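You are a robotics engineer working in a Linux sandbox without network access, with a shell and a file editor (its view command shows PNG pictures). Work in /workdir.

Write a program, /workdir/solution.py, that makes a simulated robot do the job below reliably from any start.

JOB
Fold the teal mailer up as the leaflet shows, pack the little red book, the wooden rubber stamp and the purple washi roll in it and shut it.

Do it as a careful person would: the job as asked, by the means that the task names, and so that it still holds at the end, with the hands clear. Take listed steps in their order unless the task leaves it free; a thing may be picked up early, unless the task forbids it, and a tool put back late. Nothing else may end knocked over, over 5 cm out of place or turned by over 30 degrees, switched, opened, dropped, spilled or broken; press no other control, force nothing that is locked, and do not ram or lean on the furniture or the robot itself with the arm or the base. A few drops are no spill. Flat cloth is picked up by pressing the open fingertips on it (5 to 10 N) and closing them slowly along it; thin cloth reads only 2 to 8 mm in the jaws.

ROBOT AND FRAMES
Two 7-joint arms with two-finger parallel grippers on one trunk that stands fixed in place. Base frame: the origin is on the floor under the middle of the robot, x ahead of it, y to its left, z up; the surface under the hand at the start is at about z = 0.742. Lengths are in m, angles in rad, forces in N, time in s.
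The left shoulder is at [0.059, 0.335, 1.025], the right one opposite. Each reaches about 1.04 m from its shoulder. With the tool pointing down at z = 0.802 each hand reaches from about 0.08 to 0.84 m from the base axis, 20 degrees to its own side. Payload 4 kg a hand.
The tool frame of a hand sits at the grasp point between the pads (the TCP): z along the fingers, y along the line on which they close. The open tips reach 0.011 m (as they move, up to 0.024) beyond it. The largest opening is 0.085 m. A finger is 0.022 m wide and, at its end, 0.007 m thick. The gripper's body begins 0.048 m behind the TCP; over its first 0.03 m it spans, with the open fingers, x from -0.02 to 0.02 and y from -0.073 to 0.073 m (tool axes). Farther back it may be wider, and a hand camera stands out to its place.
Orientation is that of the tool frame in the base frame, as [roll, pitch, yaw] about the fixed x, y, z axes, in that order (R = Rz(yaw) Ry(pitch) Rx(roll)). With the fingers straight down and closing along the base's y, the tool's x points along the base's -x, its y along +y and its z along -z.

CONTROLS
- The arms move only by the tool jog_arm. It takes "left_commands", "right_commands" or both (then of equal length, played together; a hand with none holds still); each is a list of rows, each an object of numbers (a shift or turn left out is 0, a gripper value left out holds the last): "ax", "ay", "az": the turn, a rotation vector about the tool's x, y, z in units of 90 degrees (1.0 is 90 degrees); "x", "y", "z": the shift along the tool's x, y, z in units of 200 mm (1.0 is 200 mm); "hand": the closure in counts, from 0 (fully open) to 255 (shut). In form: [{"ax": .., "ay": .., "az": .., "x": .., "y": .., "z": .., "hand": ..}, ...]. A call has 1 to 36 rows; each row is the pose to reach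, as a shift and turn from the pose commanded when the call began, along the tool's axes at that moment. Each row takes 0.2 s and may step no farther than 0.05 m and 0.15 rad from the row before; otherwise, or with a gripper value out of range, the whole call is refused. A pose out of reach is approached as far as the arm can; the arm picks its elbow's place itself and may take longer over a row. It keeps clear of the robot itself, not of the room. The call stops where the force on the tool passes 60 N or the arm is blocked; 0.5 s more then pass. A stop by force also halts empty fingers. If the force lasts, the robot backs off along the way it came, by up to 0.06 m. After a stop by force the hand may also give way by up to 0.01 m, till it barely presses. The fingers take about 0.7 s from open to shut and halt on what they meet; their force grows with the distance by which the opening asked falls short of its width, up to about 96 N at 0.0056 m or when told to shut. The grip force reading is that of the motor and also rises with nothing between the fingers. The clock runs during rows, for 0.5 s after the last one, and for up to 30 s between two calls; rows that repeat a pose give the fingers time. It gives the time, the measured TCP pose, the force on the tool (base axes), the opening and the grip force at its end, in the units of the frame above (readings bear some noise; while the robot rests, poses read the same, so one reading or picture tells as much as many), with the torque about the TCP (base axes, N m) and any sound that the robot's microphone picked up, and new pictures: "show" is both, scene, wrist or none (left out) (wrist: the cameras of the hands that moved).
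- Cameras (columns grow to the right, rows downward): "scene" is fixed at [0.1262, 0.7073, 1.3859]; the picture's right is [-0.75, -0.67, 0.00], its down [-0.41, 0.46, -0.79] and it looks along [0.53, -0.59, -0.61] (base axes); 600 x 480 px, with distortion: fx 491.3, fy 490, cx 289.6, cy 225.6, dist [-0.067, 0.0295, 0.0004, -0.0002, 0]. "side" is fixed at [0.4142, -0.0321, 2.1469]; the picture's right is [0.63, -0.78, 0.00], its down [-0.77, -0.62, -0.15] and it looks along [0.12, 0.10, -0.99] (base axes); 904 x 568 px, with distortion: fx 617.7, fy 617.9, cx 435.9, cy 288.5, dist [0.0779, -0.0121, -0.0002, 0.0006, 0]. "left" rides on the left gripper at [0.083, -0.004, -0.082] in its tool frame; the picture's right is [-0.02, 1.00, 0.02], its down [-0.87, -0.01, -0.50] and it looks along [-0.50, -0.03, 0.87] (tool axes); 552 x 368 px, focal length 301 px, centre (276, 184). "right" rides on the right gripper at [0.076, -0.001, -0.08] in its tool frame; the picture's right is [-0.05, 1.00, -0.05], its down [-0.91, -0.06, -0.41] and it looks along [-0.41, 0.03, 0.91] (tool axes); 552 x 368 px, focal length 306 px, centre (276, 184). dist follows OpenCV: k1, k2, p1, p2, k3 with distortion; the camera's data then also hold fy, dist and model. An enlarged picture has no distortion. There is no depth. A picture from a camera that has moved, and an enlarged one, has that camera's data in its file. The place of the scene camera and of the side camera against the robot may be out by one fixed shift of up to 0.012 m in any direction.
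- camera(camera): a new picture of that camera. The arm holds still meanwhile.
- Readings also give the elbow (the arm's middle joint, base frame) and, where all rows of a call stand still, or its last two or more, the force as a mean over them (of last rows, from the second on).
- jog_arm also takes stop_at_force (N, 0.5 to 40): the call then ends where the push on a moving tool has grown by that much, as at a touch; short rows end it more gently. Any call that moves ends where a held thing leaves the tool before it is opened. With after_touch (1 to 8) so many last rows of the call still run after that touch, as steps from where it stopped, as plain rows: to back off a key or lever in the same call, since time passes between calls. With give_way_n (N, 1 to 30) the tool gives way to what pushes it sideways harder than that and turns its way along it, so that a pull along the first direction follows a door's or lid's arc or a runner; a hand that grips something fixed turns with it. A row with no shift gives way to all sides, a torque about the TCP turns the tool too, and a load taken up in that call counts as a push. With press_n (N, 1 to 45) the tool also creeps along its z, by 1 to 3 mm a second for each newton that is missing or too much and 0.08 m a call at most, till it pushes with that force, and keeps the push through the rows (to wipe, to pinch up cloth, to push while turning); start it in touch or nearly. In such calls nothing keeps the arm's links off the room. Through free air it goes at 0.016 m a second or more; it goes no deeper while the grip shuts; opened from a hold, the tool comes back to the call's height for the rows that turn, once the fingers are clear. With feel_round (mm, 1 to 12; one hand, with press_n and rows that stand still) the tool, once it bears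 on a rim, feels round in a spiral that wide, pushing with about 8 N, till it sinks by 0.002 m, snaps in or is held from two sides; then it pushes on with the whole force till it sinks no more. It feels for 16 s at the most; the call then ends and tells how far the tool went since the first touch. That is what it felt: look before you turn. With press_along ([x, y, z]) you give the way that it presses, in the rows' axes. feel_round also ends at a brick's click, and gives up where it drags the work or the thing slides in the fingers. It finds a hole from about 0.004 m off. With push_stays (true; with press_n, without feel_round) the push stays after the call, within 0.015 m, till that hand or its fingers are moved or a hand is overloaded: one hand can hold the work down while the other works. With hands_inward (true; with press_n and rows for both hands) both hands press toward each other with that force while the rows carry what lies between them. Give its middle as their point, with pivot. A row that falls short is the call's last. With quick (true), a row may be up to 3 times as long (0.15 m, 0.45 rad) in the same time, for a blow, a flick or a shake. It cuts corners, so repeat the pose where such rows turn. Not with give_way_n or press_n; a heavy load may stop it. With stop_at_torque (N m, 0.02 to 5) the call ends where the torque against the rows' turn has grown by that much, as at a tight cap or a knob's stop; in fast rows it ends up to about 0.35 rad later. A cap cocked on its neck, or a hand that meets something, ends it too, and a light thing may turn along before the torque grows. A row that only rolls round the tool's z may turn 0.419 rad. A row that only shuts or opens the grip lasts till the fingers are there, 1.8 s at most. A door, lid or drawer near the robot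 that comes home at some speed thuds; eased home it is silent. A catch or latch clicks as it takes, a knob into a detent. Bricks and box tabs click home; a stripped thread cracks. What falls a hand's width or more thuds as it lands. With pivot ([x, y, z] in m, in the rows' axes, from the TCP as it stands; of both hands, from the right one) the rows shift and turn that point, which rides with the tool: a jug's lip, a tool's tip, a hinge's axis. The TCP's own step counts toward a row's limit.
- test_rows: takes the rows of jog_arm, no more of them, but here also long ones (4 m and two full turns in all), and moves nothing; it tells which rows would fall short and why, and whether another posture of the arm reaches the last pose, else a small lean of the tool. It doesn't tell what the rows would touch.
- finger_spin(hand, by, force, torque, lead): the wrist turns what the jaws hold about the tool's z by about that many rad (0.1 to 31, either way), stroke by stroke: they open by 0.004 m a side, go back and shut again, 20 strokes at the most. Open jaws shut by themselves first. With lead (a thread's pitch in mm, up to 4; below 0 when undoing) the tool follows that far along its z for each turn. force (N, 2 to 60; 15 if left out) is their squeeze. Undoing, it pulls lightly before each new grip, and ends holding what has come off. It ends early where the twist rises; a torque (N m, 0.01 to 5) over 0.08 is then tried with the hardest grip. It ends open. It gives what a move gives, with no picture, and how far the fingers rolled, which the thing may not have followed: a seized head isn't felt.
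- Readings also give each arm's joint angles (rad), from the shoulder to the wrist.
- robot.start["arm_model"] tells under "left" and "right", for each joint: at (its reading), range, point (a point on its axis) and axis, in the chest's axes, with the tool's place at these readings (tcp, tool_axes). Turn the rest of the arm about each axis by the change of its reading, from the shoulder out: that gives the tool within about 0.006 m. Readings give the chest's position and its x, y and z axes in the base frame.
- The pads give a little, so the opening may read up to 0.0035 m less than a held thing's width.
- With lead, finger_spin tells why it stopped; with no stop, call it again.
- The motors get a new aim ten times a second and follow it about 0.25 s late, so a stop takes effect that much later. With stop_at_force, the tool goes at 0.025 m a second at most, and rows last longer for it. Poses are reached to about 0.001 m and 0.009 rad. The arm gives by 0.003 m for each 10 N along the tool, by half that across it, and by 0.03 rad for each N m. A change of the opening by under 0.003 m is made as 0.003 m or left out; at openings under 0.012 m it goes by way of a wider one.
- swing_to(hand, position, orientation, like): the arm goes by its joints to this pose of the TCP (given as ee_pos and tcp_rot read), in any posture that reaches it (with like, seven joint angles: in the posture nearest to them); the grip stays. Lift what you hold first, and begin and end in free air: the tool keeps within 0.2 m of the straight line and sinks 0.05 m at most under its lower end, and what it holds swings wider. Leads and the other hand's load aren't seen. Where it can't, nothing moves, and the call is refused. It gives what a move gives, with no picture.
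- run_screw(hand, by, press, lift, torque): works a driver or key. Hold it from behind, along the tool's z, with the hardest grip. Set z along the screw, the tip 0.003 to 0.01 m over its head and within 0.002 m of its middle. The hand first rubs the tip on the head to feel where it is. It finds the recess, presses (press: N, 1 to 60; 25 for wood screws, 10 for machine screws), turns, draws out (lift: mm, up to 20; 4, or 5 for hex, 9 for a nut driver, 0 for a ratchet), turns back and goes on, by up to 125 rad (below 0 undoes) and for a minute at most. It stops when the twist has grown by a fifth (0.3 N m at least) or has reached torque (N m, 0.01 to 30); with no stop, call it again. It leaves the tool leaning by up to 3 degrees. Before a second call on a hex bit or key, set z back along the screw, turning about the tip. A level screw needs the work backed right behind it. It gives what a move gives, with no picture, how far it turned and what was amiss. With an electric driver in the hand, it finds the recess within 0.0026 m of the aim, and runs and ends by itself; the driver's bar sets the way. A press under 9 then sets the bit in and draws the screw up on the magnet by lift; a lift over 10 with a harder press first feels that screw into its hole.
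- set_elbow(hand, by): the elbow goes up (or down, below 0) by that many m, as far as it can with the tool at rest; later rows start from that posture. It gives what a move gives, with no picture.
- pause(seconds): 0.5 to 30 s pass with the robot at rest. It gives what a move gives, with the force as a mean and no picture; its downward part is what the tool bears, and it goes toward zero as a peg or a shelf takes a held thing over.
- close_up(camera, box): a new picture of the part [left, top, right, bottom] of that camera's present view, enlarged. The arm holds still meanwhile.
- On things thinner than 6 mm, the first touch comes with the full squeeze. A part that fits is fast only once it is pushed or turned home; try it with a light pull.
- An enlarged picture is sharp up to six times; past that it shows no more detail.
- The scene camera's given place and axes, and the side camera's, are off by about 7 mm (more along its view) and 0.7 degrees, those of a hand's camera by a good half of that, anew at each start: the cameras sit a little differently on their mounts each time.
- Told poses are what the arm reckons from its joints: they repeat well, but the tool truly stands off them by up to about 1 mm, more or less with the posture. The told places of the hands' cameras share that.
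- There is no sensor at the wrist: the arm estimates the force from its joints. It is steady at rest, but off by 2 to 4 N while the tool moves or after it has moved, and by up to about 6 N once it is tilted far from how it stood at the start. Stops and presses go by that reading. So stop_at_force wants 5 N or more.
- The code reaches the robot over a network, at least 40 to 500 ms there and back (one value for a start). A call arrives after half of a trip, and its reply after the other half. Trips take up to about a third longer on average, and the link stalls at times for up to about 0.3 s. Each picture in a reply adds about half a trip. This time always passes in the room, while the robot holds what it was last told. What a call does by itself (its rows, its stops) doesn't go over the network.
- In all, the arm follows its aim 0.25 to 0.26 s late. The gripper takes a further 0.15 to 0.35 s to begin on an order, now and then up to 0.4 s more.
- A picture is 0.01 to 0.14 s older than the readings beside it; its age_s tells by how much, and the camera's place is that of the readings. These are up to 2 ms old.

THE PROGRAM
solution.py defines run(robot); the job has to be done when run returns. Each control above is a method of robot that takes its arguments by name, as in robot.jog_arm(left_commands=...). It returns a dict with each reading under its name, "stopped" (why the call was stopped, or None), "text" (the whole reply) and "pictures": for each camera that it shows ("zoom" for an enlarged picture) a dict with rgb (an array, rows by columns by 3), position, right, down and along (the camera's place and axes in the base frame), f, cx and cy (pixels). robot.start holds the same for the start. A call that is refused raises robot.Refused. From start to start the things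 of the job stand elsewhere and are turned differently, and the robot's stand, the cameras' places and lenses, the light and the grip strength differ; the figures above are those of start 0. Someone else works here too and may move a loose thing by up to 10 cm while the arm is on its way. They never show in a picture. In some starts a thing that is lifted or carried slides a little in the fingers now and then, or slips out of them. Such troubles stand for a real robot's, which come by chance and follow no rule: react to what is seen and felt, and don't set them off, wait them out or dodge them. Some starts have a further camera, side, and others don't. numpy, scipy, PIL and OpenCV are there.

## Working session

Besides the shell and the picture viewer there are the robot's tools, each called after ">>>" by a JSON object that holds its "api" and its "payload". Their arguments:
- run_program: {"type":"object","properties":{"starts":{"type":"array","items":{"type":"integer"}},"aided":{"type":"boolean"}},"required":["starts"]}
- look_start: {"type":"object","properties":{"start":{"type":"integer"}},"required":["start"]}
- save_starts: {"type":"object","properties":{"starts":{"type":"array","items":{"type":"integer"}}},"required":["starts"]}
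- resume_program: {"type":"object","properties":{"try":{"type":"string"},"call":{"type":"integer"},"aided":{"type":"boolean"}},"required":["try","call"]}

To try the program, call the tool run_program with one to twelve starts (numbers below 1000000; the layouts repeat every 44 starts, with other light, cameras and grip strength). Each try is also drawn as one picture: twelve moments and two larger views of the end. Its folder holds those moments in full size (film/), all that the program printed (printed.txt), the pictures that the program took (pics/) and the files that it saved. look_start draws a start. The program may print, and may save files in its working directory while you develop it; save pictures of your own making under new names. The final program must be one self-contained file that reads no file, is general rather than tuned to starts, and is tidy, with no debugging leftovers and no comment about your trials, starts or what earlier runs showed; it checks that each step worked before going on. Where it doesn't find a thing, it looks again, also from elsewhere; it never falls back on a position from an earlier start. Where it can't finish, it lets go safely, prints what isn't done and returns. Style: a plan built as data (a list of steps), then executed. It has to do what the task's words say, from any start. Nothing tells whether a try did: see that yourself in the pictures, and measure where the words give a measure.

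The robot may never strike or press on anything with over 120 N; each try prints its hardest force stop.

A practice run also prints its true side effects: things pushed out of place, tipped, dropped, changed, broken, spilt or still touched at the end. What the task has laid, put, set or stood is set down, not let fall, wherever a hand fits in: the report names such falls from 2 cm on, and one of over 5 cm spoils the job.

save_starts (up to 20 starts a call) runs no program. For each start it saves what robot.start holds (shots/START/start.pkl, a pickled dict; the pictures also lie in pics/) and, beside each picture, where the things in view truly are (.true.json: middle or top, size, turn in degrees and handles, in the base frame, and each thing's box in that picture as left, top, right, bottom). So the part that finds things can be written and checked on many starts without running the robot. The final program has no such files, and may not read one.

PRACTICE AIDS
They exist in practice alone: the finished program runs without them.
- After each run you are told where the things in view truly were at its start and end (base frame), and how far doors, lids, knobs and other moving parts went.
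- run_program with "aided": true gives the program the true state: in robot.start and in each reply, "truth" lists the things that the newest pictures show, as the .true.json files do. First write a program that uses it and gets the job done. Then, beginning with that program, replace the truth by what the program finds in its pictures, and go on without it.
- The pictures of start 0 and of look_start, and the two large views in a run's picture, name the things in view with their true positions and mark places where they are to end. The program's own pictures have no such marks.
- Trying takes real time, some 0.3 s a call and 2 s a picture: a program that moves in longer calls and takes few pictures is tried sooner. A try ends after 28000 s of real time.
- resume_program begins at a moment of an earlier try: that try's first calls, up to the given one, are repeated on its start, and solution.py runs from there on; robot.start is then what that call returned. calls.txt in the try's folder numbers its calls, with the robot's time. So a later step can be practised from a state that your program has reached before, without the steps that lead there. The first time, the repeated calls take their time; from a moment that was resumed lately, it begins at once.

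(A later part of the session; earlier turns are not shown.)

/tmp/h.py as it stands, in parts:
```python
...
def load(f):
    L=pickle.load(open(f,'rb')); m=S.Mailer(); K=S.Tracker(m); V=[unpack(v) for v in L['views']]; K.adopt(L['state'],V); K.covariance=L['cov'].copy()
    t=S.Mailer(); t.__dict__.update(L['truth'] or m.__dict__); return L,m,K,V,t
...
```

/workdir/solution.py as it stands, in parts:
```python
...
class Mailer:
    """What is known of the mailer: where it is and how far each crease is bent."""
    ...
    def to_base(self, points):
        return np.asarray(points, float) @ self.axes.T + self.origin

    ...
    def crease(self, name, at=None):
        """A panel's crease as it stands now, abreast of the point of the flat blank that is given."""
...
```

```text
truly, at the start (base frame, m): teal mailer middle [0.339, 0.202, 0.742], turned -77.0 degrees; little red book middle [0.598, -0.184, 0.754], turned -82.0 degrees; teal mailer inside top [0.343, 0.203, 0.743], turned -77.0 degrees; wooden rubber stamp middle [0.486, -0.208, 0.755], turned -157.0 degrees; purple washi roll middle [0.396, -0.204, 0.755], turned -24.0 degrees; order board middle [0.498, -0.189, 0.747], turned -82.0 degrees; teal mailer right lid wing middle [0.548, 0.132, 0.742], turned to 0.0 degrees (shut 90.0, open 0.0); teal mailer lid middle [0.523, 0.244, 0.742], turned to -0.0 degrees (shut 90.0, open 0.0); teal mailer right back ear middle [0.457, 0.104, 0.742], turned to 0.0 degrees (shut 90.0, open 0.0); teal mailer back wall middle [0.432, 0.223, 0.742], turned to -0.0 degrees (shut 90.0, open 0.0); teal mailer tuck flap middle [0.611, 0.264, 0.742], turned to -0.0 degrees (shut 90.0, open 0.0); folded red t-shirt middle [0.717, -0.351, 0.77]; folded red t-shirt middle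 [0.716, -0.343, 0.75]; teal mailer right inner wall middle [0.386, -0.007, 0.742], turned to 0.0 degrees (shut 90.0, open 0.0); teal mailer left lid wing middle [0.498, 0.355, 0.742], turned to 0.0 degrees (shut 90.0, open 0.0); teal mailer right outer wall middle [0.368, 0.07, 0.742], turned to -0.0 degrees (shut 90.0, open 0.0)
truly, at the end (base frame, m): teal mailer middle [0.494, 0.199, 0.742], turned -90.0 degrees; little red book middle [0.495, 0.247, 0.751], turned 179.0 degrees; teal mailer inside top [0.498, 0.199, 0.743], turned -90.0 degrees; wooden rubber stamp middle [0.468, 0.173, 0.752], turned -90.0 degrees; purple washi roll middle [0.522, 0.171, 0.752], turned 7.0 degrees; teal mailer left wall top middle [0.494, 0.294, 0.815], turned to 87.4 degrees (shut 90.0, open 0.0); teal mailer right wall top middle [0.494, 0.104, 0.815], turned to 85.2 degrees (shut 90.0, open 0.0); teal mailer left lid wing middle [0.495, 0.285, 0.785], turned to 92.9 degrees (shut 90.0, open 0.0); teal mailer right back ear middle [0.526, 0.104, 0.777], turned to 89.5 degrees (shut 90.0, open 0.0); teal mailer lid middle [0.494, 0.199, 0.812], turned to 91.5 degrees (shut 90.0, open 0.0); teal mailer left front ear middle [0.461, 0.294, 0.777], turned to 89.5 degrees (shut 90.0, open 0.0); teal mailer left inner wall middle [0.494, 0.291, 0.779], turned to 92.1 degrees (shut 90.0, open 0.0); teal mailer left outer wall middle [0.494, 0.298, 0.779], turned to 89.6 degrees (shut 90.0, open 0.0); teal mailer right outer wall middle [0.494, 0.101, 0.779], turned to 89.6 degrees (shut 90.0, open 0.0); teal mailer right lid wing middle [0.496, 0.114, 0.785], turned to 93.4 degrees (shut 90.0, open 0.0); teal mailer right inner wall middle [0.494, 0.108, 0.779], turned to 94.3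 degrees (shut 90.0, open 0.0)
truly, parts that move: teal mailer right lid wing turns from 90 (shut) to 0 (open) degrees: 0 at the start, 0 to 160.3 on the way, 93.4 at the end; teal mailer lid turns from 90 (shut) to 0 (open) degrees: -0 at the start, -26.4 to 91.5 on the way, 91.5 at the end; teal mailer right back ear turns from 90 (shut) to 0 (open) degrees: 0 at the start, -78.8 to 163.6 on the way, 89.5 at the end; teal mailer back wall turns from 90 (shut) to 0 (open) degrees: -0 at the start, -0 to 163.1 on the way, 90.8 at the end; teal mailer tuck flap turns from 90 (shut) to 0 (open) degrees: -0 at the start, -0.1 to 117.7 on the way, 88.2 at the end; teal mailer right inner wall turns from 90 (shut) to 0 (open) degrees: 0 at the start, 0 to 107.6 on the way, 94.3 at the end; teal mailer left lid wing turns from 90 (shut) to 0 (open) degrees: 0 at the start, 0 to 162.7 on the way, 92.9 at the end; teal mailer right outer wall turns from 90 (shut) to 0 (open) degrees: -0 at the start, -0 to 90.4 on the way, 89.6 at the end

start 28: the program ran to its end; ended at 688 s after 384 calls; force stops 0; side effects: none; picture: runs/061_start28/film.png
truly, at the start (base frame, m): teal mailer middle [0.508, 0.346, 0.751], turned -78.0 degrees; little red book middle [0.57, -0.074, 0.763], turned 138.0 degrees; teal mailer inside top [0.512, 0.347, 0.752], turned -78.0 degrees; wooden rubber stamp middle [0.479, -0.096, 0.764], turned 123.0 degrees; purple washi roll middle [0.395, -0.086, 0.764], turned -5.0 degrees; teal mailer left back ear middle [0.575, 0.485, 0.751], turned to 0.0 degrees (shut 90.0, open 0.0); teal mailer left outer wall middle [0.48, 0.478, 0.751], turned to -0.0 degrees (shut 90.0, open 0.0); teal mailer left wall top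 middle [0.472, 0.517, 0.751], turned to 0.0 degrees (shut 90.0, open 0.0); teal mailer left lid wing middle [0.67, 0.497, 0.751], turned to 0.0 degrees (shut 90.0, open 0.0); teal mailer left inner wall middle [0.464, 0.556, 0.751], turned to 0.0 degrees (shut 90.0, open 0.0); teal mailer back wall middle [0.602, 0.366, 0.751], turned to -0.0 degrees (shut 90.0, open 0.0); order board middle [0.485, -0.075, 0.757], turned -89.0 degrees; teal mailer lid middle [0.694, 0.386, 0.751], turned to -0.0 degrees (shut 90.0, open 0.0); teal mailer left front ear middle [0.391, 0.446, 0.751], turned to -0.0 degrees (shut 90.0, open 0.0); teal mailer front wall middle [0.415, 0.327, 0.751], turned to 0.0 degrees (shut 90.0, open 0.0); teal mailer tuck flap middle [0.782, 0.404, 0.751], turned to -0.0 degrees (shut 90.0, open 0.0)
truly, at the end (base frame, m): teal mailer middle [0.502, 0.208, 0.751], turned -90.0 degrees; little red book middle [0.504, 0.251, 0.76], turned 179.0 degrees; teal mailer inside top [0.506, 0.208, 0.752], turned -90.0 degrees; wooden rubber stamp middle [0.476, 0.181, 0.761], turned -90.0 degrees; purple washi roll middle [0.528, 0.178, 0.76], turned 25.0 degrees; teal mailer left wall top middle [0.502, 0.304, 0.824], turned to 87.4 degrees (shut 90.0, open 0.0); teal mailer right wall top middle [0.502, 0.113, 0.824], turned to 86.8 degrees (shut 90.0, open 0.0); teal mailer left lid wing middle [0.503, 0.293, 0.794], turned to 95.0 degrees (shut 90.0, open 0.0); teal mailer lid middle [0.502, 0.208, 0.822], turned to 91.5 degrees (shut 90.0, open 0.0); teal mailer left front ear middle [0.469, 0.304, 0.786], turned to 89.5 degrees (shut 90.0, open 0.0); teal mailer right back ear middle [0.534, 0.113, 0.786], turned to 89.5 degrees (shut 90.0, open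 0.0); teal mailer left inner wall middle [0.502, 0.3, 0.788], turned to 92.0 degrees (shut 90.0, open 0.0); teal mailer left outer wall middle [0.502, 0.307, 0.788], turned to 89.6 degrees (shut 90.0, open 0.0); teal mailer right outer wall middle [0.502, 0.11, 0.788], turned to 89.6 degrees (shut 90.0, open 0.0); teal mailer right lid wing middle [0.504, 0.123, 0.794], turned to 94.1 degrees (shut 90.0, open 0.0); teal mailer left back ear middle [0.534, 0.304, 0.786], turned to 89.5 degrees (shut 90.0, open 0.0)
truly, parts that move: teal mailer left back ear turns from 90 (shut) to 0 (open) degrees: 0 at the start, -78.8 to 161.9 on the way, 89.5 at the end; teal mailer left outer wall turns from 90 (shut) to 0 (open) degrees: -0 at the start, -0 to 90.4 on the way, 89.6 at the end; teal mailer left wall top turns from 90 (shut) to 0 (open) degrees: 0 at the start, 0 to 99.2 on the way, 87.4 at the end; teal mailer left lid wing turns from 90 (shut) to 0 (open) degrees: 0 at the start, 0 to 162.6 on the way, 95 at the end; teal mailer left inner wall turns from 90 (shut) to 0 (open) degrees: 0 at the start, 0 to 107.3 on the way, 92 at the end; teal mailer back wall turns from 90 (shut) to 0 (open) degrees: -0 at the start, -0 to 163.1 on the way, 90.8 at the end; teal mailer lid turns from 90 (shut) to 0 (open) degrees: -0 at the start, -26.4 to 91.5 on the way, 91.5 at the end; teal mailer left front ear turns from 90 (shut) to 0 (open) degrees: -0 at the start, -78.8 to 172 on the way, 89.5 at the end

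start 31: the program ran to its end; ended at 654 s after 387 calls; force stops 0; side effects: none; picture: runs/061_start31/film.png
truly, at the start (base frame, m): teal mailer middle [0.409, 0.224, 0.746], turned -84.0 degrees; little red book middle [0.599, -0.098, 0.759], turned 100.0 degrees; teal mailer inside top [0.413, 0.225, 0.747], turned -84.0 degrees; wooden rubber stamp middle [0.537, -0.132, 0.759], turned 103.0 degrees; purple washi roll middle [0.455, -0.096, 0.759], turned -22.0 degrees; teal mailer left lid wing middle [0.585, 0.358, 0.746], turned to 0.0 degrees (shut 90.0, open 0.0); teal mailer left back ear middle [0.49, 0.355, 0.746], turned to 0.0 degrees (shut 90.0, open 0.0); order board middle [0.532, -0.109, 0.752], turned -86.0 degrees; teal mailer left outer wall middle [0.395, 0.359, 0.746], turned to -0.0 degrees (shut 90.0, open 0.0); teal mailer left wall top middle [0.391, 0.398, 0.746], turned to 0.0 degrees (shut 90.0, open 0.0); teal mailer lid middle [0.597, 0.244, 0.746], turned to -0.0 degrees (shut 90.0, open 0.0); teal mailer back wall middle [0.504, 0.234, 0.746], turned to -0.0 degrees (shut 90.0, open 0.0); teal mailer left inner wall middle [0.387, 0.437, 0.746], turned to 0.0 degrees (shut 90.0, open 0.0); teal mailer tuck flap middle [0.687, 0.254, 0.746], turned to -0.0 degrees (shut 90.0, open 0.0); teal mailer right inner wall middle [0.431, 0.011, 0.746], turned to 0.0 degrees (shut 90.0, open 0.0); folded red t-shirt middle [0.728, -0.294, 0.774]
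truly, at the end (base frame, m): teal mailer middle [0.506, 0.199, 0.746], turned -90.0 degrees; little red book middle [0.508, 0.246, 0.755], turned -2.0 degrees; teal mailer inside top [0.51, 0.199, 0.747], turned -90.0 degrees; wooden rubber stamp middle [0.48, 0.171, 0.756], turned 90.0 degrees; purple washi roll middle [0.534, 0.168, 0.755], turned 9.0 degrees; teal mailer left wall top middle [0.506, 0.294, 0.819], turned to 86.6 degrees (shut 90.0, open 0.0); teal mailer right wall top middle [0.506, 0.103, 0.819], turned to 86.8 degrees (shut 90.0, open 0.0); teal mailer left lid wing middle [0.508, 0.285, 0.789], turned to 92.5 degrees (shut 90.0, open 0.0); teal mailer right back ear middle [0.538, 0.104, 0.781], turned to 89.5 degrees (shut 90.0, open 0.0); teal mailer lid middle [0.507, 0.199, 0.816], turned to 91.5 degrees (shut 90.0, open 0.0); teal mailer left front ear middle [0.473, 0.294, 0.781], turned to 89.5 degrees (shut 90.0, open 0.0); teal mailer left inner wall middle [0.506, 0.29, 0.783], turned to 92.9 degrees (shut 90.0, open 0.0); teal mailer left outer wall middle [0.506, 0.297, 0.783], turned to 89.6 degrees (shut 90.0, open 0.0); teal mailer right outer wall middle [0.506, 0.1, 0.783], turned to 89.6 degrees (shut 90.0, open 0.0); teal mailer right lid wing middle [0.508, 0.114, 0.789], turned to 95.5 degrees (shut 90.0, open 0.0); teal mailer right inner wall middle [0.506, 0.107, 0.783], turned to 92.6 degrees (shut 90.0, open 0.0)
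truly, parts that move: teal mailer left lid wing turns from 90 (shut) to 0 (open) degrees: 0 at the start, 0 to 158.3 on the way, 92.5 at the end; teal mailer left back ear turns from 90 (shut) to 0 (open) degrees: 0 at the start, -78.8 to 164.3 on the way, 89.5 at the end; teal mailer left outer wall turns from 90 (shut) to 0 (open) degrees: -0 at the start, -0 to 90.3 on the way, 89.6 at the end; teal mailer left wall top turns from 90 (shut) to 0 (open) degrees: 0 at the start, 0 to 98.4 on the way, 86.6 at the end; teal mailer lid turns from 90 (shut) to 0 (open) degrees: -0 at the start, -26.3 to 91.5 on the way, 91.5 at the end; teal mailer back wall turns from 90 (shut) to 0 (open) degrees: -0 at the start, -0 to 163.1 on the way, 90.8 at the end; teal mailer left inner wall turns from 90 (shut) to 0 (open) degrees: 0 at the start, 0 to 107.9 on the way, 92.9 at the end; teal mailer tuck flap turns from 90 (shut) to 0 (open) degrees: -0 at the start, -0.1 to 114.7 on the way, 88.1 at the end

start 5: the program ran to its end; ended at 677 s after 381 calls; force stops 0; side effects: none; picture: runs/061_start5/film.png
truly, at the start (base frame, m): teal mailer middle [0.394, 0.298, 0.747], turned -110.0 degrees; little red book middle [0.528, -0.17, 0.759], turned 85.0 degrees; teal mailer inside top [0.398, 0.297, 0.748], turned -110.0 degrees; wooden rubber stamp middle [0.442, -0.129, 0.76], turned 106.0 degrees; purple washi roll middle [0.344, -0.139, 0.759], turned 135.0 degrees; teal mailer back wall middle [0.484, 0.265, 0.747], turned to -0.0 degrees (shut 90.0, open 0.0); order board middle [0.445, -0.152, 0.752], turned -93.0 degrees; teal mailer lid middle [0.572, 0.233, 0.747], turned to -0.0 degrees (shut 90.0, open 0.0); teal mailer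 left back ear middle [0.524, 0.38, 0.747], turned to 0.0 degrees (shut 90.0, open 0.0); teal mailer right back ear middle [0.441, 0.152, 0.747], turned to 0.0 degrees (shut 90.0, open 0.0); teal mailer left outer wall middle [0.44, 0.425, 0.747], turned to -0.0 degrees (shut 90.0, open 0.0); teal mailer left lid wing middle [0.611, 0.34, 0.747], turned to 0.0 degrees (shut 90.0, open 0.0); teal mailer right outer wall middle [0.348, 0.171, 0.747], turned to -0.0 degrees (shut 90.0, open 0.0); teal mailer right lid wing middle [0.532, 0.126, 0.747], turned to 0.0 degrees (shut 90.0, open 0.0); teal mailer front wall middle [0.304, 0.331, 0.747], turned to 0.0 degrees (shut 90.0, open 0.0); teal mailer left wall top middle [0.454, 0.462, 0.747], turned to 0.0 degrees (shut 90.0, open 0.0)
truly, at the end (base frame, m): teal mailer middle [0.489, 0.201, 0.747], turned -90.0 degrees; little red book middle [0.493, 0.245, 0.756], turned 0.0 degrees; teal mailer inside top [0.493, 0.201, 0.748], turned -90.0 degrees; wooden rubber stamp middle [0.463, 0.173, 0.757], turned 90.0 degrees; purple washi roll middle [0.514, 0.17, 0.756], turned 165.0 degrees; teal mailer left wall top middle [0.489, 0.296, 0.82], turned to 86.5 degrees (shut 90.0, open 0.0); teal mailer right wall top middle [0.49, 0.106, 0.82], turned to 87.6 degrees (shut 90.0, open 0.0); teal mailer left lid wing middle [0.491, 0.287, 0.79], turned to 92.6 degrees (shut 90.0, open 0.0); teal mailer right back ear middle [0.522, 0.106, 0.782], turned to 89.5 degrees (shut 90.0, open 0.0); teal mailer left front ear middle [0.456, 0.296, 0.782], turned to 89.5 degrees (shut 90.0, open 0.0); teal mailer lid middle [0.49, 0.201, 0.818], turned to 91.5 degrees (shut 90.0, open 0.0); teal mailer left inner wall middle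 [0.489, 0.292, 0.784], turned to 92.9 degrees (shut 90.0, open 0.0); teal mailer left outer wall middle [0.489, 0.3, 0.784], turned to 89.6 degrees (shut 90.0, open 0.0); teal mailer right outer wall middle [0.49, 0.102, 0.784], turned to 89.6 degrees (shut 90.0, open 0.0); teal mailer right lid wing middle [0.491, 0.116, 0.79], turned to 93.5 degrees (shut 90.0, open 0.0); teal mailer right inner wall middle [0.49, 0.11, 0.784], turned to 91.8 degrees (shut 90.0, open 0.0)
truly, parts that move: teal mailer back wall turns from 90 (shut) to 0 (open) degrees: -0 at the start, -0 to 163.3 on the way, 90.8 at the end; teal mailer lid turns from 90 (shut) to 0 (open) degrees: -0 at the start, -32.1 to 91.5 on the way, 91.5 at the end; teal mailer left back ear turns from 90 (shut) to 0 (open) degrees: 0 at the start, -78.8 to 163.6 on the way, 89.5 at the end; teal mailer right back ear turns from 90 (shut) to 0 (open) degrees: 0 at the start, -78.8 to 162.1 on the way, 89.5 at the end; teal mailer left outer wall turns from 90 (shut) to 0 (open) degrees: -0 at the start, -0 to 90.4 on the way, 89.6 at the end; teal mailer left lid wing turns from 90 (shut) to 0 (open) degrees: 0 at the start, 0 to 158.6 on the way, 92.6 at the end; teal mailer right outer wall turns from 90 (shut) to 0 (open) degrees: -0 at the start, -0 to 90.4 on the way, 89.6 at the end; teal mailer right lid wing turns from 90 (shut) to 0 (open) degrees: 0 at the start, 0 to 160.1 on the way, 93.5 at the end
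```

```bash
cd /workdir && dev/final >/dev/null; grep -n -B6 -A6 '!.*force' runs/061_start24/log.txt | grep -v 'stop_at\|push on' | cut -c1-200 | awk '/60|passed|limit/{f=1} {print}' | tail -60; dev/s 61 445 24 26 | tail -32
```

```text
51-54   LOOK moved(1 1 -0) 0.99
52-55 114s lift_by_edge L(215.8 97.3 3.1) e(-0.5 0.5 1.3) F(0 1 4) w44.0 rF(-11 -6 38)
53-56 116s lift_by_edge L(213.1 95.8 2.9) e(3.3 1.3 0.7) F(7 1 1) w44.4 g3 rF(-11 -6 39)
54-57 117s lift_by_edge L(212.5 95.8 4.3) e(6.8 2.8 1.5) F(14 2 0) w45.2 g7 rF(-11 -7 39)
55-58 121s lift_by_edge L(178.8 92.5 95.0) e(-30.8 -10.2 -3.3) F(0 -1 -0) w44.0 J(0.2 0.8 0.5 1.5 -0.5 1.1 -1.8)
56-   ! stops so far: 1, the hardest at 60 N
57:   ! stopped in row 14 (right hand): the force on the tool passed its limit at 60 N (the readings are from after the stop)
58-61   LOOK moved(0 0 -0) 0.99
59-62 124s let_go R(-15.0 5.0 19.4) e(-0.1 0.3 -1.3) F(1 3 -0) w0.0
60-   ! stops so far: 1, the hardest at 60 N
61-63 125s go_freely R(-14.5 4.7 12.0) e(0.4 -0.3 -1.7) F(-1 4 0) w0.0
62-   ! stops so far: 1, the hardest at 60 N
63-64 127s hold_down R(-14.3 5.0 4.8) e(0.6 -0.2 14.1) F(-6 -1 24) w0.0 T(-0.8 0.5 0.2)
290   FIND roll 0.82 (-144 -335 22 0) w45.5 ERR(1 -1 0 0 0) 
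291 551s go_freely R(-143.8 -335.6 41.6) e(0.3 -0.6 -0.9) F(0 1 1) w66.9
292   FIND roll 0.77 (-144 -335 22 0) w44.4 ERR(2 -1 0 0 -1) 
293 553s take R(-143.4 -334.9 33.3) e(0.1 -0.1 -0.9) F(-1 1 2) w54.9
294 554s take R(-143.5 -334.6 11.5) e(-0.0 0.3 -0.7) F(2 -2 1) w54.9
295 557s take R(-143.1 -334.9 9.6) e(-0.0 0.2 -0.7) F(1 -2 1) w43.5
296 559s take R(-143.1 -334.8 9.6) e(-0.0 0.3 -0.7) F(1 -2 1) w43.5 g21
298 561s take R(-143.2 -335.0 41.9) e(-0.0 0.0 -0.3) F(0 -1 0) w43.5 g21
299 564s carry_in R(-30.1 -265.3 48.1) e(-0.1 -0.5 -0.3) F(1 2 0) w43.5 g21
300 567s carry_in R(-15.3 -29.9 105.9) e(-0.1 -0.9 -1.4) F(1 -1 -2) w43.5 g21
303 LOOK(0 0 0) 0.84 ERR(0.0 -1.8 0.0) book(6 44 11 -2) stamp(-23 -28 12 -90) roll(-18 -31 112 -15)
   SEAT 0.83 scale - 0 (-2.6 0.9 6.3) tilt 8
305 570s carry_in R(30.3 -28.5 32.4) e(0.4 0.4 0.1) F(1 -1 2) w43.5 g21
306 572s set_down R(30.3 -28.9 9.5) e(0.5 0.0 0.2) F(1 0 2) w43.5 g21
307 574s set_down R(30.2 -28.8 10.4) e(0.5 0.0 0.2) F(1 0 1) w49.2
308 576s carry_in R(30.3 -28.9 85.4) e(0.6 -0.2 0.2) F(2 -1 0) w49.2
309 578s box_is_fuller R(-14.7 0.1 105.0) e(0.3 0.0 -0.1) F(1 0 -1) w85.2
311 581s box_is_fuller R(-29.8 -264.9 109.3) e(0.2 0.1 -0.8) F(0 0 -0) w85.2
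   COVERED 8237 True
== 25 take hold of the lid
312 584s go_freely L(80.6 107.6 250.4) e(0.3 -0.0 0.5) F(0 0 2) w60.3
315 LOOK(0 2 0) 0.84 roll(28 -30 11 -15)
316 590s hold_flap L(78.9 60.4 234.6) e(-0.4 0.5 0.2) F(0 -1 3) w3.3 g17
319 LOOK(0 0 0) 0.89
== 26 fold the right wing in
320 600s go_freely R(126.5 -198.0 121.6) e(-0.0 0.3 0.5) F(-1 1 -1) w63.9
321 601s go_freely R(131.1 -196.6 122.1) e(-0.1 -0.2 0.3) F(-1 0 -2) w63.9
324 LOOK(0 0 0) 0.80
325 610s fold_wing R(61.1 -58.4 131.2) e(-0.1 -0.3 0.3) F(-3 0 -3) w16.5
326 615s fold_wing R(61.2 -58.5 131.2) e(-0.0 -0.4 0.3) F(-2 0 -3) w16.5
327 618s fold_wing R(38.3 -178.3 133.9) e(0.6 -0.0 -0.0) F(-1 0 0) w63.9
330 LOOK(0 1 0) 0.92 rw=93
```

```bash
cd /workdir && cat > /tmp/st.py <<'E'
import pickle,glob,sys,re,os
import numpy as np
sys.path.insert(0,'/workdir')
import solution as S
rows=[]
for d in sorted(glob.glob('runs/05[3-9]_start*')+glob.glob('runs/061_start*')):
    if not os.path.exists(d+'/state_27.pkl'): continue
    c={i:pickle.load(open(f'{d}/state_{i:02d}.pkl','rb'))['calls'] for i in range(25,30) if os.path.exists(f'{d}/state_{i:02d}.pkl')}
    looks=sorted(glob.glob(d+'/look_*.pkl'))
    o=[]
    for i in (25,26,28):
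        if i not in c: continue
        st=pickle.load(open(f'{d}/state_{i:02d}.pkl','rb'))
        nxt=[l for l in looks if int(l[-7:-4])>c[i]][0]
        t=pickle.load(open(nxt,'rb'))['truth']
        if not t: o.append('none'); continue
        m=S.Mailer(); m.__dict__.update(st['mailer']); T=S.Mailer(); T.__dict__.update(t)
        e=(m.to_base(m.crease('right wing',(188,0)).point)-T.to_base(T.crease('right wing',(188,0)).point))
        o.append(f"{i}: b+l {m.bend['back']+m.bend['lid']:5.1f}[{T.bend['back']+T.bend['lid']:5.1f}] ex{e[0]:5.1f}")
    print(d[5:].ljust(13),' | '.join(o))
E
python3 /tmp/st.py
```

```text
053_start106  25: b+l  82.5[ 80.1] ex -2.8 | 26: b+l  82.1[ 79.0] ex -4.8 | 28: b+l  83.3[ 83.0] ex -0.0
053_start113  25: b+l  83.1[ 82.3] ex -1.4 | 26: b+l  82.6[ 82.3] ex -4.8 | 28: b+l  83.9[ 84.8] ex -2.1
053_start138  25: b+l  87.4[ 85.5] ex -3.0 | 26: b+l  86.9[ 85.3] ex -3.4 | 28: b+l  88.0[ 88.5] ex -0.9
053_start144  25: b+l  83.5[ 83.4] ex -0.5 | 26: b+l  82.5[ 82.1] ex -2.1 | 28: b+l  85.1[ 84.6] ex -1.9
053_start158  25: b+l  70.8[ 70.8] ex -0.7 | 26: b+l  70.1[ 70.9] ex  0.5 | 28: b+l  70.8[ 71.0] ex  0.5
053_start49   25: b+l  81.5[ 79.5] ex -1.5 | 26: b+l  79.7[ 78.8] ex -1.1 | 28: b+l  80.3[ 81.9] ex -0.5
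053_start54   25: b+l  85.4[ 84.4] ex -1.9 | 26: b+l  85.6[ 84.8] ex -2.8 | 28: b+l  86.8[ 87.6] ex -1.4
053_start65   25: b+l  84.5[ 83.4] ex -2.0 | 26: b+l  82.3[ 82.4] ex -2.5 | 28: b+l  84.5[ 83.4] ex -4.5
053_start69   25: b+l  91.8[ 87.6] ex -6.0 | 26: b+l  91.4[ 88.8] ex -4.2 | 28: b+l  92.2[ 91.9] ex  0.7
053_start72   25: b+l  84.4[ 81.7] ex -3.4 | 26: b+l  84.3[ 84.2] ex -1.3 | 28: b+l  85.1[ 87.2] ex  2.8
053_start75   25: b+l  84.6[ 81.9] ex -3.7 | 26: b+l  84.0[ 82.9] ex -2.9 | 28: b+l  84.7[ 84.3] ex -1.7
059_start10   25: b+l  84.1[ 80.6] ex -3.8 | 26: b+l  83.3[ 79.7] ex -3.4 | 28: b+l  82.8[ 82.8] ex  1.2
059_start125  25: b+l  81.3[ 80.3] ex -1.3 | 26: b+l  81.1[ 82.0] ex  2.5 | 28: b+l  82.7[ 84.7] ex  1.8
059_start23   25: b+l  91.7[ 90.1] ex -7.4 | 26: b+l  90.8[ 90.1] ex -3.5 | 28: b+l  92.4[ 92.9] ex -1.9
059_start26   25: b+l  95.6[ 94.2] ex -6.9 | 26: b+l  94.8[ 94.4] ex -2.0 | 28: b+l  95.8[ 96.7] ex -0.1
059_start33   25: b+l  81.4[ 80.7] ex -1.3 | 26: b+l  80.9[ 79.4] ex -1.4 | 28: b+l  81.5[ 82.0] ex -2.4
059_start34   25: b+l  82.1[ 82.1] ex  0.1 | 26: b+l  81.6[ 81.2] ex -0.8 | 28: b+l  81.9[ 82.5] ex -5.1
059_start37   25: b+l  72.5[ 69.7] ex -2.5 | 26: b+l  71.3[ 69.7] ex -2.7 | 28: b+l  70.7[ 71.7] ex -0.3
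059_start78   25: b+l  84.1[ 83.6] ex  0.4 | 26: b+l  82.5[ 83.5] ex -1.2 | 28: b+l  83.5[ 86.2] ex  1.0
059_start81   25: b+l  83.1[ 82.6] ex -0.6 | 26: b+l  82.3[ 81.6] ex -2.5 | 28: b+l  84.0[ 84.6] ex -3.4
061_start15   25: b+l  81.8[ 81.5] ex  0.1 | 26: b+l  81.3[ 81.3] ex -1.2 | 28: b+l  82.3[ 83.2] ex -2.6
061_start16   25: b+l  82.9[ 80.3] ex -2.5 | 26: b+l  82.3[ 81.9] ex -1.7 | 28: b+l  83.2[ 83.4] ex -1.7
061_start17   25: b+l  70.5[ 67.9] ex -2.8 | 26: b+l  68.9[ 69.6] ex  1.1 | 28: b+l  69.1[ 69.4] ex -0.3
061_start19   25: b+l  82.9[ 80.1] ex -4.6 | 26: b+l  85.9[ 82.9] ex -5.8 | 28: b+l  85.7[ 86.2] ex -2.2
061_start20   25: b+l  82.8[ 82.0] ex -0.9 | 26: b+l  83.6[ 83.4] ex -2.2 | 28: b+l  85.1[ 85.6] ex -1.0
061_start22   25: b+l  84.8[ 81.3] ex -3.7 | 26: b+l  84.3[ 81.5] ex -6.2 | 28: b+l  84.9[ 84.8] ex -1.4
061_start24   25: b+l  82.3[ 81.0] ex -1.7 | 26: b+l  81.1[ 80.8] ex -1.9 | 28: b+l  82.8[ 83.3] ex -0.6
061_start27   25: b+l  84.4[ 84.2] ex  0.4 | 26: b+l  84.6[ 84.9] ex -0.9 | 28: b+l  85.5[ 87.1] ex -2.1
061_start28   25: b+l  83.7[ 81.3] ex -1.8 | 26: b+l  82.4[ 82.0] ex -2.0 | 28: b+l  84.0[ 85.5] ex -1.8
061_start31   25: b+l  85.3[ 83.4] ex -1.9 | 26: b+l  84.0[ 84.0] ex -3.2 | 28: b+l  85.6[ 87.0] ex -2.4
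061_start445  25: b+l  83.6[ 81.5] ex -2.0 | 26: b+l  82.7[ 81.7] ex -0.9 | 28: b+l  83.6[ 82.7] ex -1.4
061_start5    25: b+l  80.9[ 78.8] ex -1.5 | 26: b+l  80.0[ 79.4] ex -1.0 | 28: b+l  78.9[ 79.5] ex -0.5
```

```bash
cd /workdir && cmp solution.py dev/final_060.py && echo same; cat src/d_fold.py
```

```text
same

# ---------------------------------------------------------------- ways of handling card

def moved(pose, by):
    return pose._replace(tcp=pose.tcp + by)


def drawn_back(pose, by):
    return moved(pose, -by * pose.rotation[:, 2])


def travel(job, height=130, **goals):
    """Up, across and down to a pose, with one hand or both."""
    paths = {}
    for hand, goal in goals.items():
        now = job.hands.asked(hand)
        paths[hand] = [pose._replace(tcp=pose.tcp + Z * max(0, height - tips_of(pose)[2])) for pose in (now, goal)] + [goal]
    job.hands.go_freely(paths)


def travel_round(job, **goals):
    """Up, out to the hand's own side where it has room to turn, and in and down to a pose."""
    paths = {}
    for hand, goal in goals.items():
        raised = [pose._replace(tcp=pose.tcp + Z * max(0, 100 - tips_of(pose)[2])) for pose in (job.hands.asked(hand), goal)]
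        aside = [pose._replace(tcp=pose.tcp + SIDE[hand] * Y * max(0, 230 - SIDE[hand] * (pose.tcp - 60 * pose.rotation[:, 2])[1]))
                 for pose in raised]
        paths[hand] = [raised[0], *aside, raised[1], goal]
    job.hands.go_freely(paths)


def over(spot, rotation, width, height):
    """The pose with the lowest edge of the fingertips at this height over a spot."""
    lowest = HALF_FINGER * abs(rotation[2, 0]) + (width / 2 + TIP) * abs(rotation[2, 1])
    return tips_at((*spot, height + lowest), rotation, width)


def press(job, hand, force):
    """Lower a hand that is in touch, or nearly, till it bears down with this force."""
    for _ in range(6):
        missing = force - job.hands.force(hand)[2]
        if missing < 4:
            return
        job.hands.go(hand, job.hands.shifted(hand, -Z * min(8, 0.45 * missing)), step=4)


def hold_down(job, hand, force):
    """Press the fingertips, which stand a little over the card, down on it."""
    pose = job.hands.asked(hand)
    job.hands.go(hand, over(tips_of(pose)[:2], pose.rotation, pose.width, CARD - 0.4 * force), step=5)
    press(job, hand, force)
    job.look()


def let_go(job, hand, height=15):
    hands = job.hands
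    hands.go(hand, hands.shifted(hand, Z * (hands.held_off(hand)[2] + height)), step=12)


def pad_at(point, toward, rotation, width):
    """The pose that puts the end of the pad which faces this way at the point."""
    across = rotation[:, 1] * np.sign(rotation[:, 1] @ toward)
    return tips_at(point + across * width / 2, rotation, width)


class Edge(namedtuple("Edge", "panel spot inward rotation width")):
    """Where a pad takes a flat panel by a cut edge, and how the hand stands for it."""

    def pad(self, point):
        return pad_at(point, self.inward, self.rotation, self.width)

    def beside(self, gap, height):
        return self.pad(np.append(self.spot, height) - self.inward * gap)


def lift_by_edge(job, hand, edge, push, angle, stays):
    """Press a pad against a cut edge, raise the panel by it and let it sink back as far as it will.

    Where the card juts out over the table's edge, the pad is kept high enough not to catch on that.
    """
    hands, inward = job.hands, edge.inward
    hands.go(hand, edge.beside(6, -0.8), edge.beside(3, -0.8), step=5)
    free, depth, given, height = hands.force(hand), -3.0, 0.0, -0.8
    for _ in range(8):
        missing = push - (free - hands.force(hand)) @ inward
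        if missing < 1 or given > 18:
            break
        press(job, OTHER[hand], 40)
        height, farther = max(height, 0.7 - hands.held_off(hand)[2]), np.clip(0.9 * missing, 2, 7)
        hands.go(hand, edge.beside(-depth, height), edge.beside(-depth - farther, height), step=3)
        depth += farther
        given = depth + hands.held_off(hand) @ inward
    if (free - hands.force(hand)) @ inward < 6:
        raise Failed("the pad does not bear on the edge")
    job.mailer.bend[edge.panel] = stays
    crease = job.mailer.crease(edge.panel, edge.spot)
    crease = crease._replace(point=crease.point + inward * given)
    contact = np.append(edge.spot, height + 0.3) + inward * depth
    way = [(0, a) for a in spread(1, angle, 3)] + [(5, angle - 7), (15, angle - 17), (30, angle - 27)]
    hands.go(hand, *[edge.pad(crease.carry(contact - inward * away, a)) for away, a in way], step=15)


def start_crease(job, hand, edge, on_floor, push, angle, enough):
    """While the other hand holds the floor down, lift a flat panel till it stays far enough up for a finger to get behind it."""
    hands, other = job.hands, OTHER[hand]
    travel(job, 100, **{hand: edge.beside(8, 15), other: on_floor})
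    hold_down(job, other, 40)
    place = job.mailer.origin.copy()
    for attempt in range(5):
        with suppress(Failed):
            lift_by_edge(job, hand, edge, push, angle + 4 * (attempt > 0), 2 * enough)
        lifted = job.stands(edge.panel, enough, 70)
        slid = np.linalg.norm(job.mailer.origin - place) > 16
        if slid or hands.force(other)[2] < 20:
            let_go(job, other)
            hands.go_freely({other: [on_floor]})
            hold_down(job, other, 40)
            place = job.mailer.origin.copy()
        if lifted:
            return
        push *= 0.7 if slid or push > 20 else 1.3
        travel(job, 100, **{hand: edge.beside(8, 15)})
    raise Failed(f"the {edge.panel} wall would not lift")


def against(crease, angle, radius, rotation):
    """The pose in which the shut fingertips bear on a panel's back."""
    ahead = crease.ahead(angle)
    stand_out = max(finger_stands_out(rotation, s * rotation[:, 1], ahead) for s in (1, -1))
    return tips_at(crease.back_face(angle, radius) - ahead * stand_out, rotation)


def behind_edge(crease, angle, radius, overlap):
    """Where a pad's end is that overlaps a rising panel's edge, and bears on its back once it is past upright."""
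    if angle < 90:
        return crease.back_face(angle, radius) - overlap * Z
    return crease.back_face(angle, radius - overlap)


def crease_down(job, hand, pose_at, angle, last):
    """Press a wall over, slowly as the card yields, and keep it there till its crease has set."""
    hands = job.hands
    for _ in range(16):
        if np.linalg.norm(hands.force(hand)) < 32:
            angle = min(angle + 5, last)
        hands.go(hand, pose_at(angle), step=1.5, rest=2)
        if angle == last:
            break
    hands.go(hand, pose_at(angle), rest=25)


def hold_front_wall(job, hand):
    """Take the mailer by its front wall, from the other hand if that holds it."""
    hands, other, s = job.hands, OTHER[hand], SIDE[hand]

    def astride(width):
        return tips_at((-59.7, 42 * s, 45), stance(90 * s, (-1, 25 * s)), width)

    ready = moved(astride(44), -5 * X)
    if job.holder:
        travel_round(job, **{hand: ready})
    else:
        hands.go(hand, moved(ready, (-70, 120 * s, 90)), moved(ready, (-40, 0, 60)), moved(ready, 40 * Z), ready)
    hands.go(hand, *map(astride, spread(40, 0.7, 5)), rest=4)
    if job.holder:
        hands.go(other, hands.shifted(other, width=30), rest=4)
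    hands.go(hand, hands.shifted(hand, -4 * Z))
    job.holder = hand
    job.look()


def leave_front_wall(job):
    hands, hand = job.hands, job.holder
    hands.go(hand, hands.shifted(hand, 3 * Z), hands.shifted(hand, 3 * Z, 30), rest=4)
    hands.go(hand, hands.shifted(hand, 45 * Z), hands.shifted(hand, (-70, 0, 70)), hands.shifted(hand, (-70, 170 * SIDE[hand], 90)))
    job.holder = None


# ---------------------------------------------------------------- the folds

FACING = 20


def square_up(job):
    """Push the flat blank by two corners till it faces the robot, within easy reach and clear of the tray."""
    hands, mailer = job.hands, job.mailer
    x, y, z = mailer.origin
    job.nearest = max(425, min(x - 22, job.tray.middle[0] - 75))
    goal = np.array([job.nearest, max(np.clip(y, 210, 270), job.tray.left_edge + 295), z])
    for _ in range(3):
        start, yaw = mailer.origin.copy(), mailer.yaw
        if abs(FACING - yaw) < 3 and np.all(np.abs(goal - start) < (12, 20, 99)):
            return
        stages = [Mailer(start + (goal - start) * part, yaw + (FACING - yaw) * part) for part in spread(0, 1, 0.1)]
        ready, paths = {}, {}
        for hand, s in SIDE.items():
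            inward = X * np.sign(stages[5].from_base(stages[6].to_base((0, 158 * s, 0)))[0])
            rotation = stance(0, 16 * inward[:2])
            pushing = over((-72 * inward[0], 159 * s), rotation, 0, -0.5)
            ready[hand] = moved(pushing, (-6 * inward[0], 5 * s, 15))
            path = [moved(ready[hand], -15 * Z)]
            path += [Pose(mailer.from_base(stage.to_base(pushing.tcp)), turn(Z, stage.yaw - yaw) @ rotation, 0) for stage in stages]
            paths[hand] = path + [moved(path[-1], 5 * (s * Y - inward) + up * Z) for up in (0, 50)]
        travel(job, 60, **ready)
        hands.go_together(paths, step=12)
        mailer.origin, mailer.yaw = goal.copy(), FACING
        job.look(slid=10)
    if abs(FACING - mailer.yaw) > 8:
        raise Failed("the blank would not turn")


def raise_front(job):
    hands, mailer = job.hands, job.mailer
    edge = Edge("front", (-132, -30), X, stance(-90, (-7, 0)), 45)
    start_crease(job, "right", edge, over((42, 12), stance(90, (0, 32)), 0, 10), 17, 65, 14)
    crease, start = mailer.crease("front", edge.spot), mailer.bend["front"]

    def push(angle, away=0):
        part = np.interp(angle, (40, 100), (0, 1))
        tip = behind_edge(crease, angle, 70, 12) - X * away - Y * 12 * part
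        return pad_at(tip, X, stance(-90, (-7, -17 * part)), edge.width)

    hands.go("right", push(start, 14), push(start, 3), *[push(a) for a in spread(start, 150, 6)], step=20)
    crease_down(job, "right", push, 150, 175)
    hands.go("right", *[push(a) for a in spread(165, 65, 10)])
    mailer.bend.update({"front": 92, "left front ear": -44, "right front ear": -44})
    job.check_raised("front", 72, 110)


def straighten(job):
    """A slippery blank turns while its front wall is bent: turn it back by that wall."""
    let_go(job, "left")
    if abs(job.mailer.yaw - FACING) > 3.5:
        job.hands.go("left", job.hands.shifted("left", (40, 60, 100)), job.hands.shifted("left", (60, 200, 120)))
        job.hands.go("right", job.hands.shifted("right", (-40, 0, 80)))
        job.look("front")
        hold_front_wall(job, "right")
        slide_mailer(job, *job.mailer.origin[:2], FACING)
        leave_front_wall(job)


def raise_back(job):
    hands, mailer = job.hands, job.mailer
    inward = np.array([-cos(19), -sin(19), 0])
    edge = Edge("back", (234.5, 103), inward, stance(109, -7 * inward[:2]), 45)
    start_crease(job, "left", edge, over((-15, 5), stance(180, (-10, -15)), 0, 10), 12, 56, 5)
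    crease, start = mailer.crease("back", edge.spot), mailer.bend["back"] + 0.6 * mailer.bend["lid"]

    def push(angle, away=0, up=0):
        part = np.interp(angle, (25, 70), (0, 1))
        tip = behind_edge(crease, angle, 172, 14) + (away, 0, up)
        return pad_at(tip, inward, stance(109 - 19 * part, (7, 2 + 23 * part)), edge.width)

    hands.go("left", push(start, 16), push(start, 4), *[push(a) for a in spread(start, 98, 4)], step=20, rest=12)
    hands.go("left", *[push(a) for a in spread(90, 56, 8)], push(56, 25, 30))
    mailer.bend["back"] = 44
    job.check_raised("back", 25, 70)


def overfold_back(job):
    hands, mailer = job.hands, job.mailer
    crease, start = mailer.crease("back", (0, 10)), mailer.bend["back"] + 0.7 * mailer.bend["lid"]

    def leaning(angle):
        return stance(90, (np.interp(angle, (40, 100, 130, 160), (-5, 20, 20, 0)), 10))

    def by_flap(angle, away=(0, 0, 0)):
        return tips_at(behind_edge(crease, angle, 251, 18) + BACKING * X + away, leaning(angle))

    def on_back(angle, radius):
        return against(crease, angle, radius, leaning(angle))

    let_go(job, "right")
    travel(job, 100, right=over((0, -172), stance(-90, (0, -30)), 70, 10), left=by_flap(start, (30, 110, -50)))
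    hold_down(job, "right", 25)
    hands.go("left", by_flap(start, (30, 0, 0)), *[by_flap(a) for a in spread(start, 90, 6)],
             *[on_back(a, 233) for a in spread(96, 126, 6)], on_back(128, 140), on_back(128, 60))
    crease_down(job, "left", lambda angle: on_back(angle, 60), 135, 180)
    hands.go("left", *[on_back(a, 60) for a in spread(165, 125, 10)], on_back(120, 140), *[on_back(a, 233) for a in spread(116, 68, 8)],
             moved(on_back(68, 233), 210 * Y))
    mailer.bend.update({"front": 85, "back": 98, "lid": -6, "left back ear": -45, "right back ear": -45})
    let_go(job, "right")
    job.check("back", 70, 118, "lid", "left back ear", "right back ear")


def slide_mailer(job, x, y, yaw):
    hands, mailer = job.hands, job.mailer
    held = hands.asked(job.holder)
    hands.go(job.holder, moved(held, 4 * Z))
    mailer.origin[:2], mailer.yaw = (x, y), yaw
    hands.go(job.holder, moved(held, 4 * Z), moved(held, 4 * Z), held, step=12)
    job.look()


def place_mailer(job, x, y, yaw, from_tray, reach):
    """Slide the mailer by its front wall to a place, or as near to it as the tray and the right arm's reach allow."""
    shoulder, y = SHOULDER["right"], max(y, job.tray.left_edge + from_tray)
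    farthest = shoulder[0] + np.sqrt(max(0, reach ** 2 - (y - shoulder[1]) ** 2))
    slide_mailer(job, min(x, max(farthest, job.nearest)), y, yaw)


def at_ear(hand, wall, angle, radius=44):
    """The pose in which the side of the shut fingers bears on an ear, low down."""
    s, outward = SIDE[hand], PANELS[wall].out
    crease = Crease(59 * outward + 95 * s * Y + 27 * Z, s * Y, -outward)
    lean = np.interp(angle, (0, 120), (-12, -10) if wall == "back" else (14, 5))
    return against(crease, angle, radius, stance(12 * s, (lean, 54 * s)))


def fold_ear(job, hand, wall):
    """Sweep an ear round till it lies against its wall, so that it springs back to square."""
    hands, name = job.hands, f"{hand} {wall} ear"
    way = [(0, 85), (-34, 88), (-50, 68), (-40, 50), *[(a, np.interp(a, (-30, 120), (47, 40))) for a in spread(-30, 176, 8)]]
    back = [*[(a, 40) for a in spread(166, 76, 10)], (30, 90)]
    for _ in range(2):
        hands.go(hand, *[at_ear(hand, wall, *place) for place in way], step=20, rest=22)
        hands.go(hand, *[at_ear(hand, wall, *place) for place in back])
        job.mailer.bend[name] = 97
        if job.stands(name, 60, 130):
            return
    raise Failed(f"the {name} would not stay in")


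def fold_ears(job, hand):
    outside = at_ear(hand, "back", 15, 100)
    travel_round(job, **{hand: outside})
    job.look()
    if job.mailer.bend["back"] > 85:
        inside = [tips_at((x, 84 * SIDE[hand], 42), outside.rotation) for x in (15, 54, 30)]
        job.hands.go(hand, *inside, outside, step=20)
        job.mailer.bend["back"] = 83
        job.look()
    fold_ear(job, hand, "back")
    fold_ear(job, hand, "front")


def square_back_wall(job, hand):
    """Folding its ears leaves the back wall leaning out: push it upright again by a wing of the lid."""
    s = SIDE[hand]

    def push(angle):
        return pad_at(job.mailer.bent(back=angle).spot(hand + " wing", (208, 132 * s, 0)), -X, stance(90 * s, (0, 35 * s)), 45)

    travel_round(job, **{hand: moved(push(68), 60 * s * Y)})
    job.look()
    job.hands.go(hand, *[push(a) for a in spread(68, 89, 3)], rest=2)
    job.hands.go(hand, push(82), moved(push(82), 60 * s * Y))
    job.mailer.bend["back"] = 89
    job.check("back", 78, 100)


def behind_side_wall(mailer, hand, angle):
    """The pose in which the back of the inner finger bears on the free edge of a rising side wall."""
    s = SIDE[hand]
    rotation = stance(0, (0, s * np.interp(angle, (45, 75), (38, 20))))
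    edge = mailer.crease(hand + " outer", (-20, 0)).back_face(angle, 153)
    overlap = np.interp(angle, (40, 80), (25, 18))
    tip = edge + overlap * rotation[:, 2] - s * BACKING * rotation[:, 1]
    return pad_at(tip, s * Y, rotation, np.interp(angle, (25, 70), (0, 75)))


def raise_side(job, hand):
    """Tip the mailer by its front wall, so that a finger gets under the side wall, and swing the wall up."""
    hands, mailer, s = job.hands, job.mailer, SIDE[hand]
    far_edge, under = Crease(-98.2 * s * Y, s * Y, Z), behind_side_wall(mailer, hand, 12.5)
    beside = moved(under, 25 * s * Y)
    travel_round(job, **{hand: moved(beside, 25 * Z)})
    for angle in (7, 10, 13):
        job.look()
        held = hands.asked(job.holder)
        level, tipped = (Pose(far_edge.carry(held.tcp + 4 * Z, a), turn(X, s * a) @ held.rotation, held.width) for a in (0, angle))
        hands.go_together({job.holder: [level, tipped], hand: [moved(beside, 25 * Z), beside, beside, under]}, step=8)
        caught = s * hands.held_off(hand)[1] > 3
        if caught:
            hands.go(hand, beside, step=8)
        hands.go(job.holder, level, held, step=4)
        if not caught:
            break
    else:
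        raise Failed(f"the finger does not get under the {hand} wall")
    hands.go(hand, *[behind_side_wall(mailer, hand, a) for a in spread(15, 90, 4)])
    mailer.bend.update({hand + " outer": 85, hand + " top": 6, hand + " inner": 6})
    job.check_raised(hand + " outer", 55, 115)


def roll_side(job, hand):
    """Bend the inner wall over with one finger, pinch it to the outer wall and press its tabs home."""
    hands, mailer, s = job.hands, job.mailer, SIDE[hand]

    def roll(angle):
        inner = Crease(np.array([-20, s * np.interp(angle, (0, 120), (98.2, 91.6)), np.interp(angle, (60, 140), (79, 75.5))]), Z, -s * Y)
        lean = np.interp(angle, (90, 150), (20, -7))
        rotation = stance(0, (np.interp(angle, (0, 80), (0, -8)), lean * s))
        ahead = inner.ahead(angle)
        tip = inner.back_face(angle, 61) - ahead * finger_stands_out(rotation, s * rotation[:, 1], ahead)
        return pad_at(tip, s * Y, rotation, (100 - s * tip[1]) / cos(lean) - 37 * sin(min(lean, 0)) if angle > 80 else 75)

    pinch = tips_at((-20, 97 * s, 21), stance(0, (-8, -7 * s)), 10)
    guide = pad_at((-10, 92.5 * s, 19), s * Y, stance(0, (-20, 0)), 13.5)
    home, rolled = hands.clicks + 2, {hand + " top": 90, hand + " inner": 90}
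    hands.go(hand, *map(roll, spread(10, 90, 8)), *map(roll, spread(94, 144, 4)), step=20)
    for force in (22, 32, 42):
        hands.go(hand, *map(roll, spread(147, 180, 3)), pinch, rest=5)
        job.lock({"front": 90, **{f"{hand} {part}": 90 for part in ("outer", "front ear", "back ear")},
                  hand + " top": 73, hand + " inner": 107})
        job.look()
        hands.go(hand, pinch._replace(width=guide.width), rest=3)
        hands.go(hand, guide, moved(guide, -12 * Z), step=2)
        press(job, hand, force)
        hands.go(hand, hands.asked(hand), rest=4)
        hands.go(hand, guide, guide._replace(width=35), rest=4)
        if hands.clicks >= home:
            break
    hands.go(hand, hands.shifted(hand, 70 * Z), tips_at((-40, 240 * s, 120), stance(0, (0, 15 * s))), step=25)
    mailer.bend.update(rolled)
    if hands.clicks < home:
        job.check(hand + " inner", 75, 120)
    job.lock(rolled)
    job.look()
```

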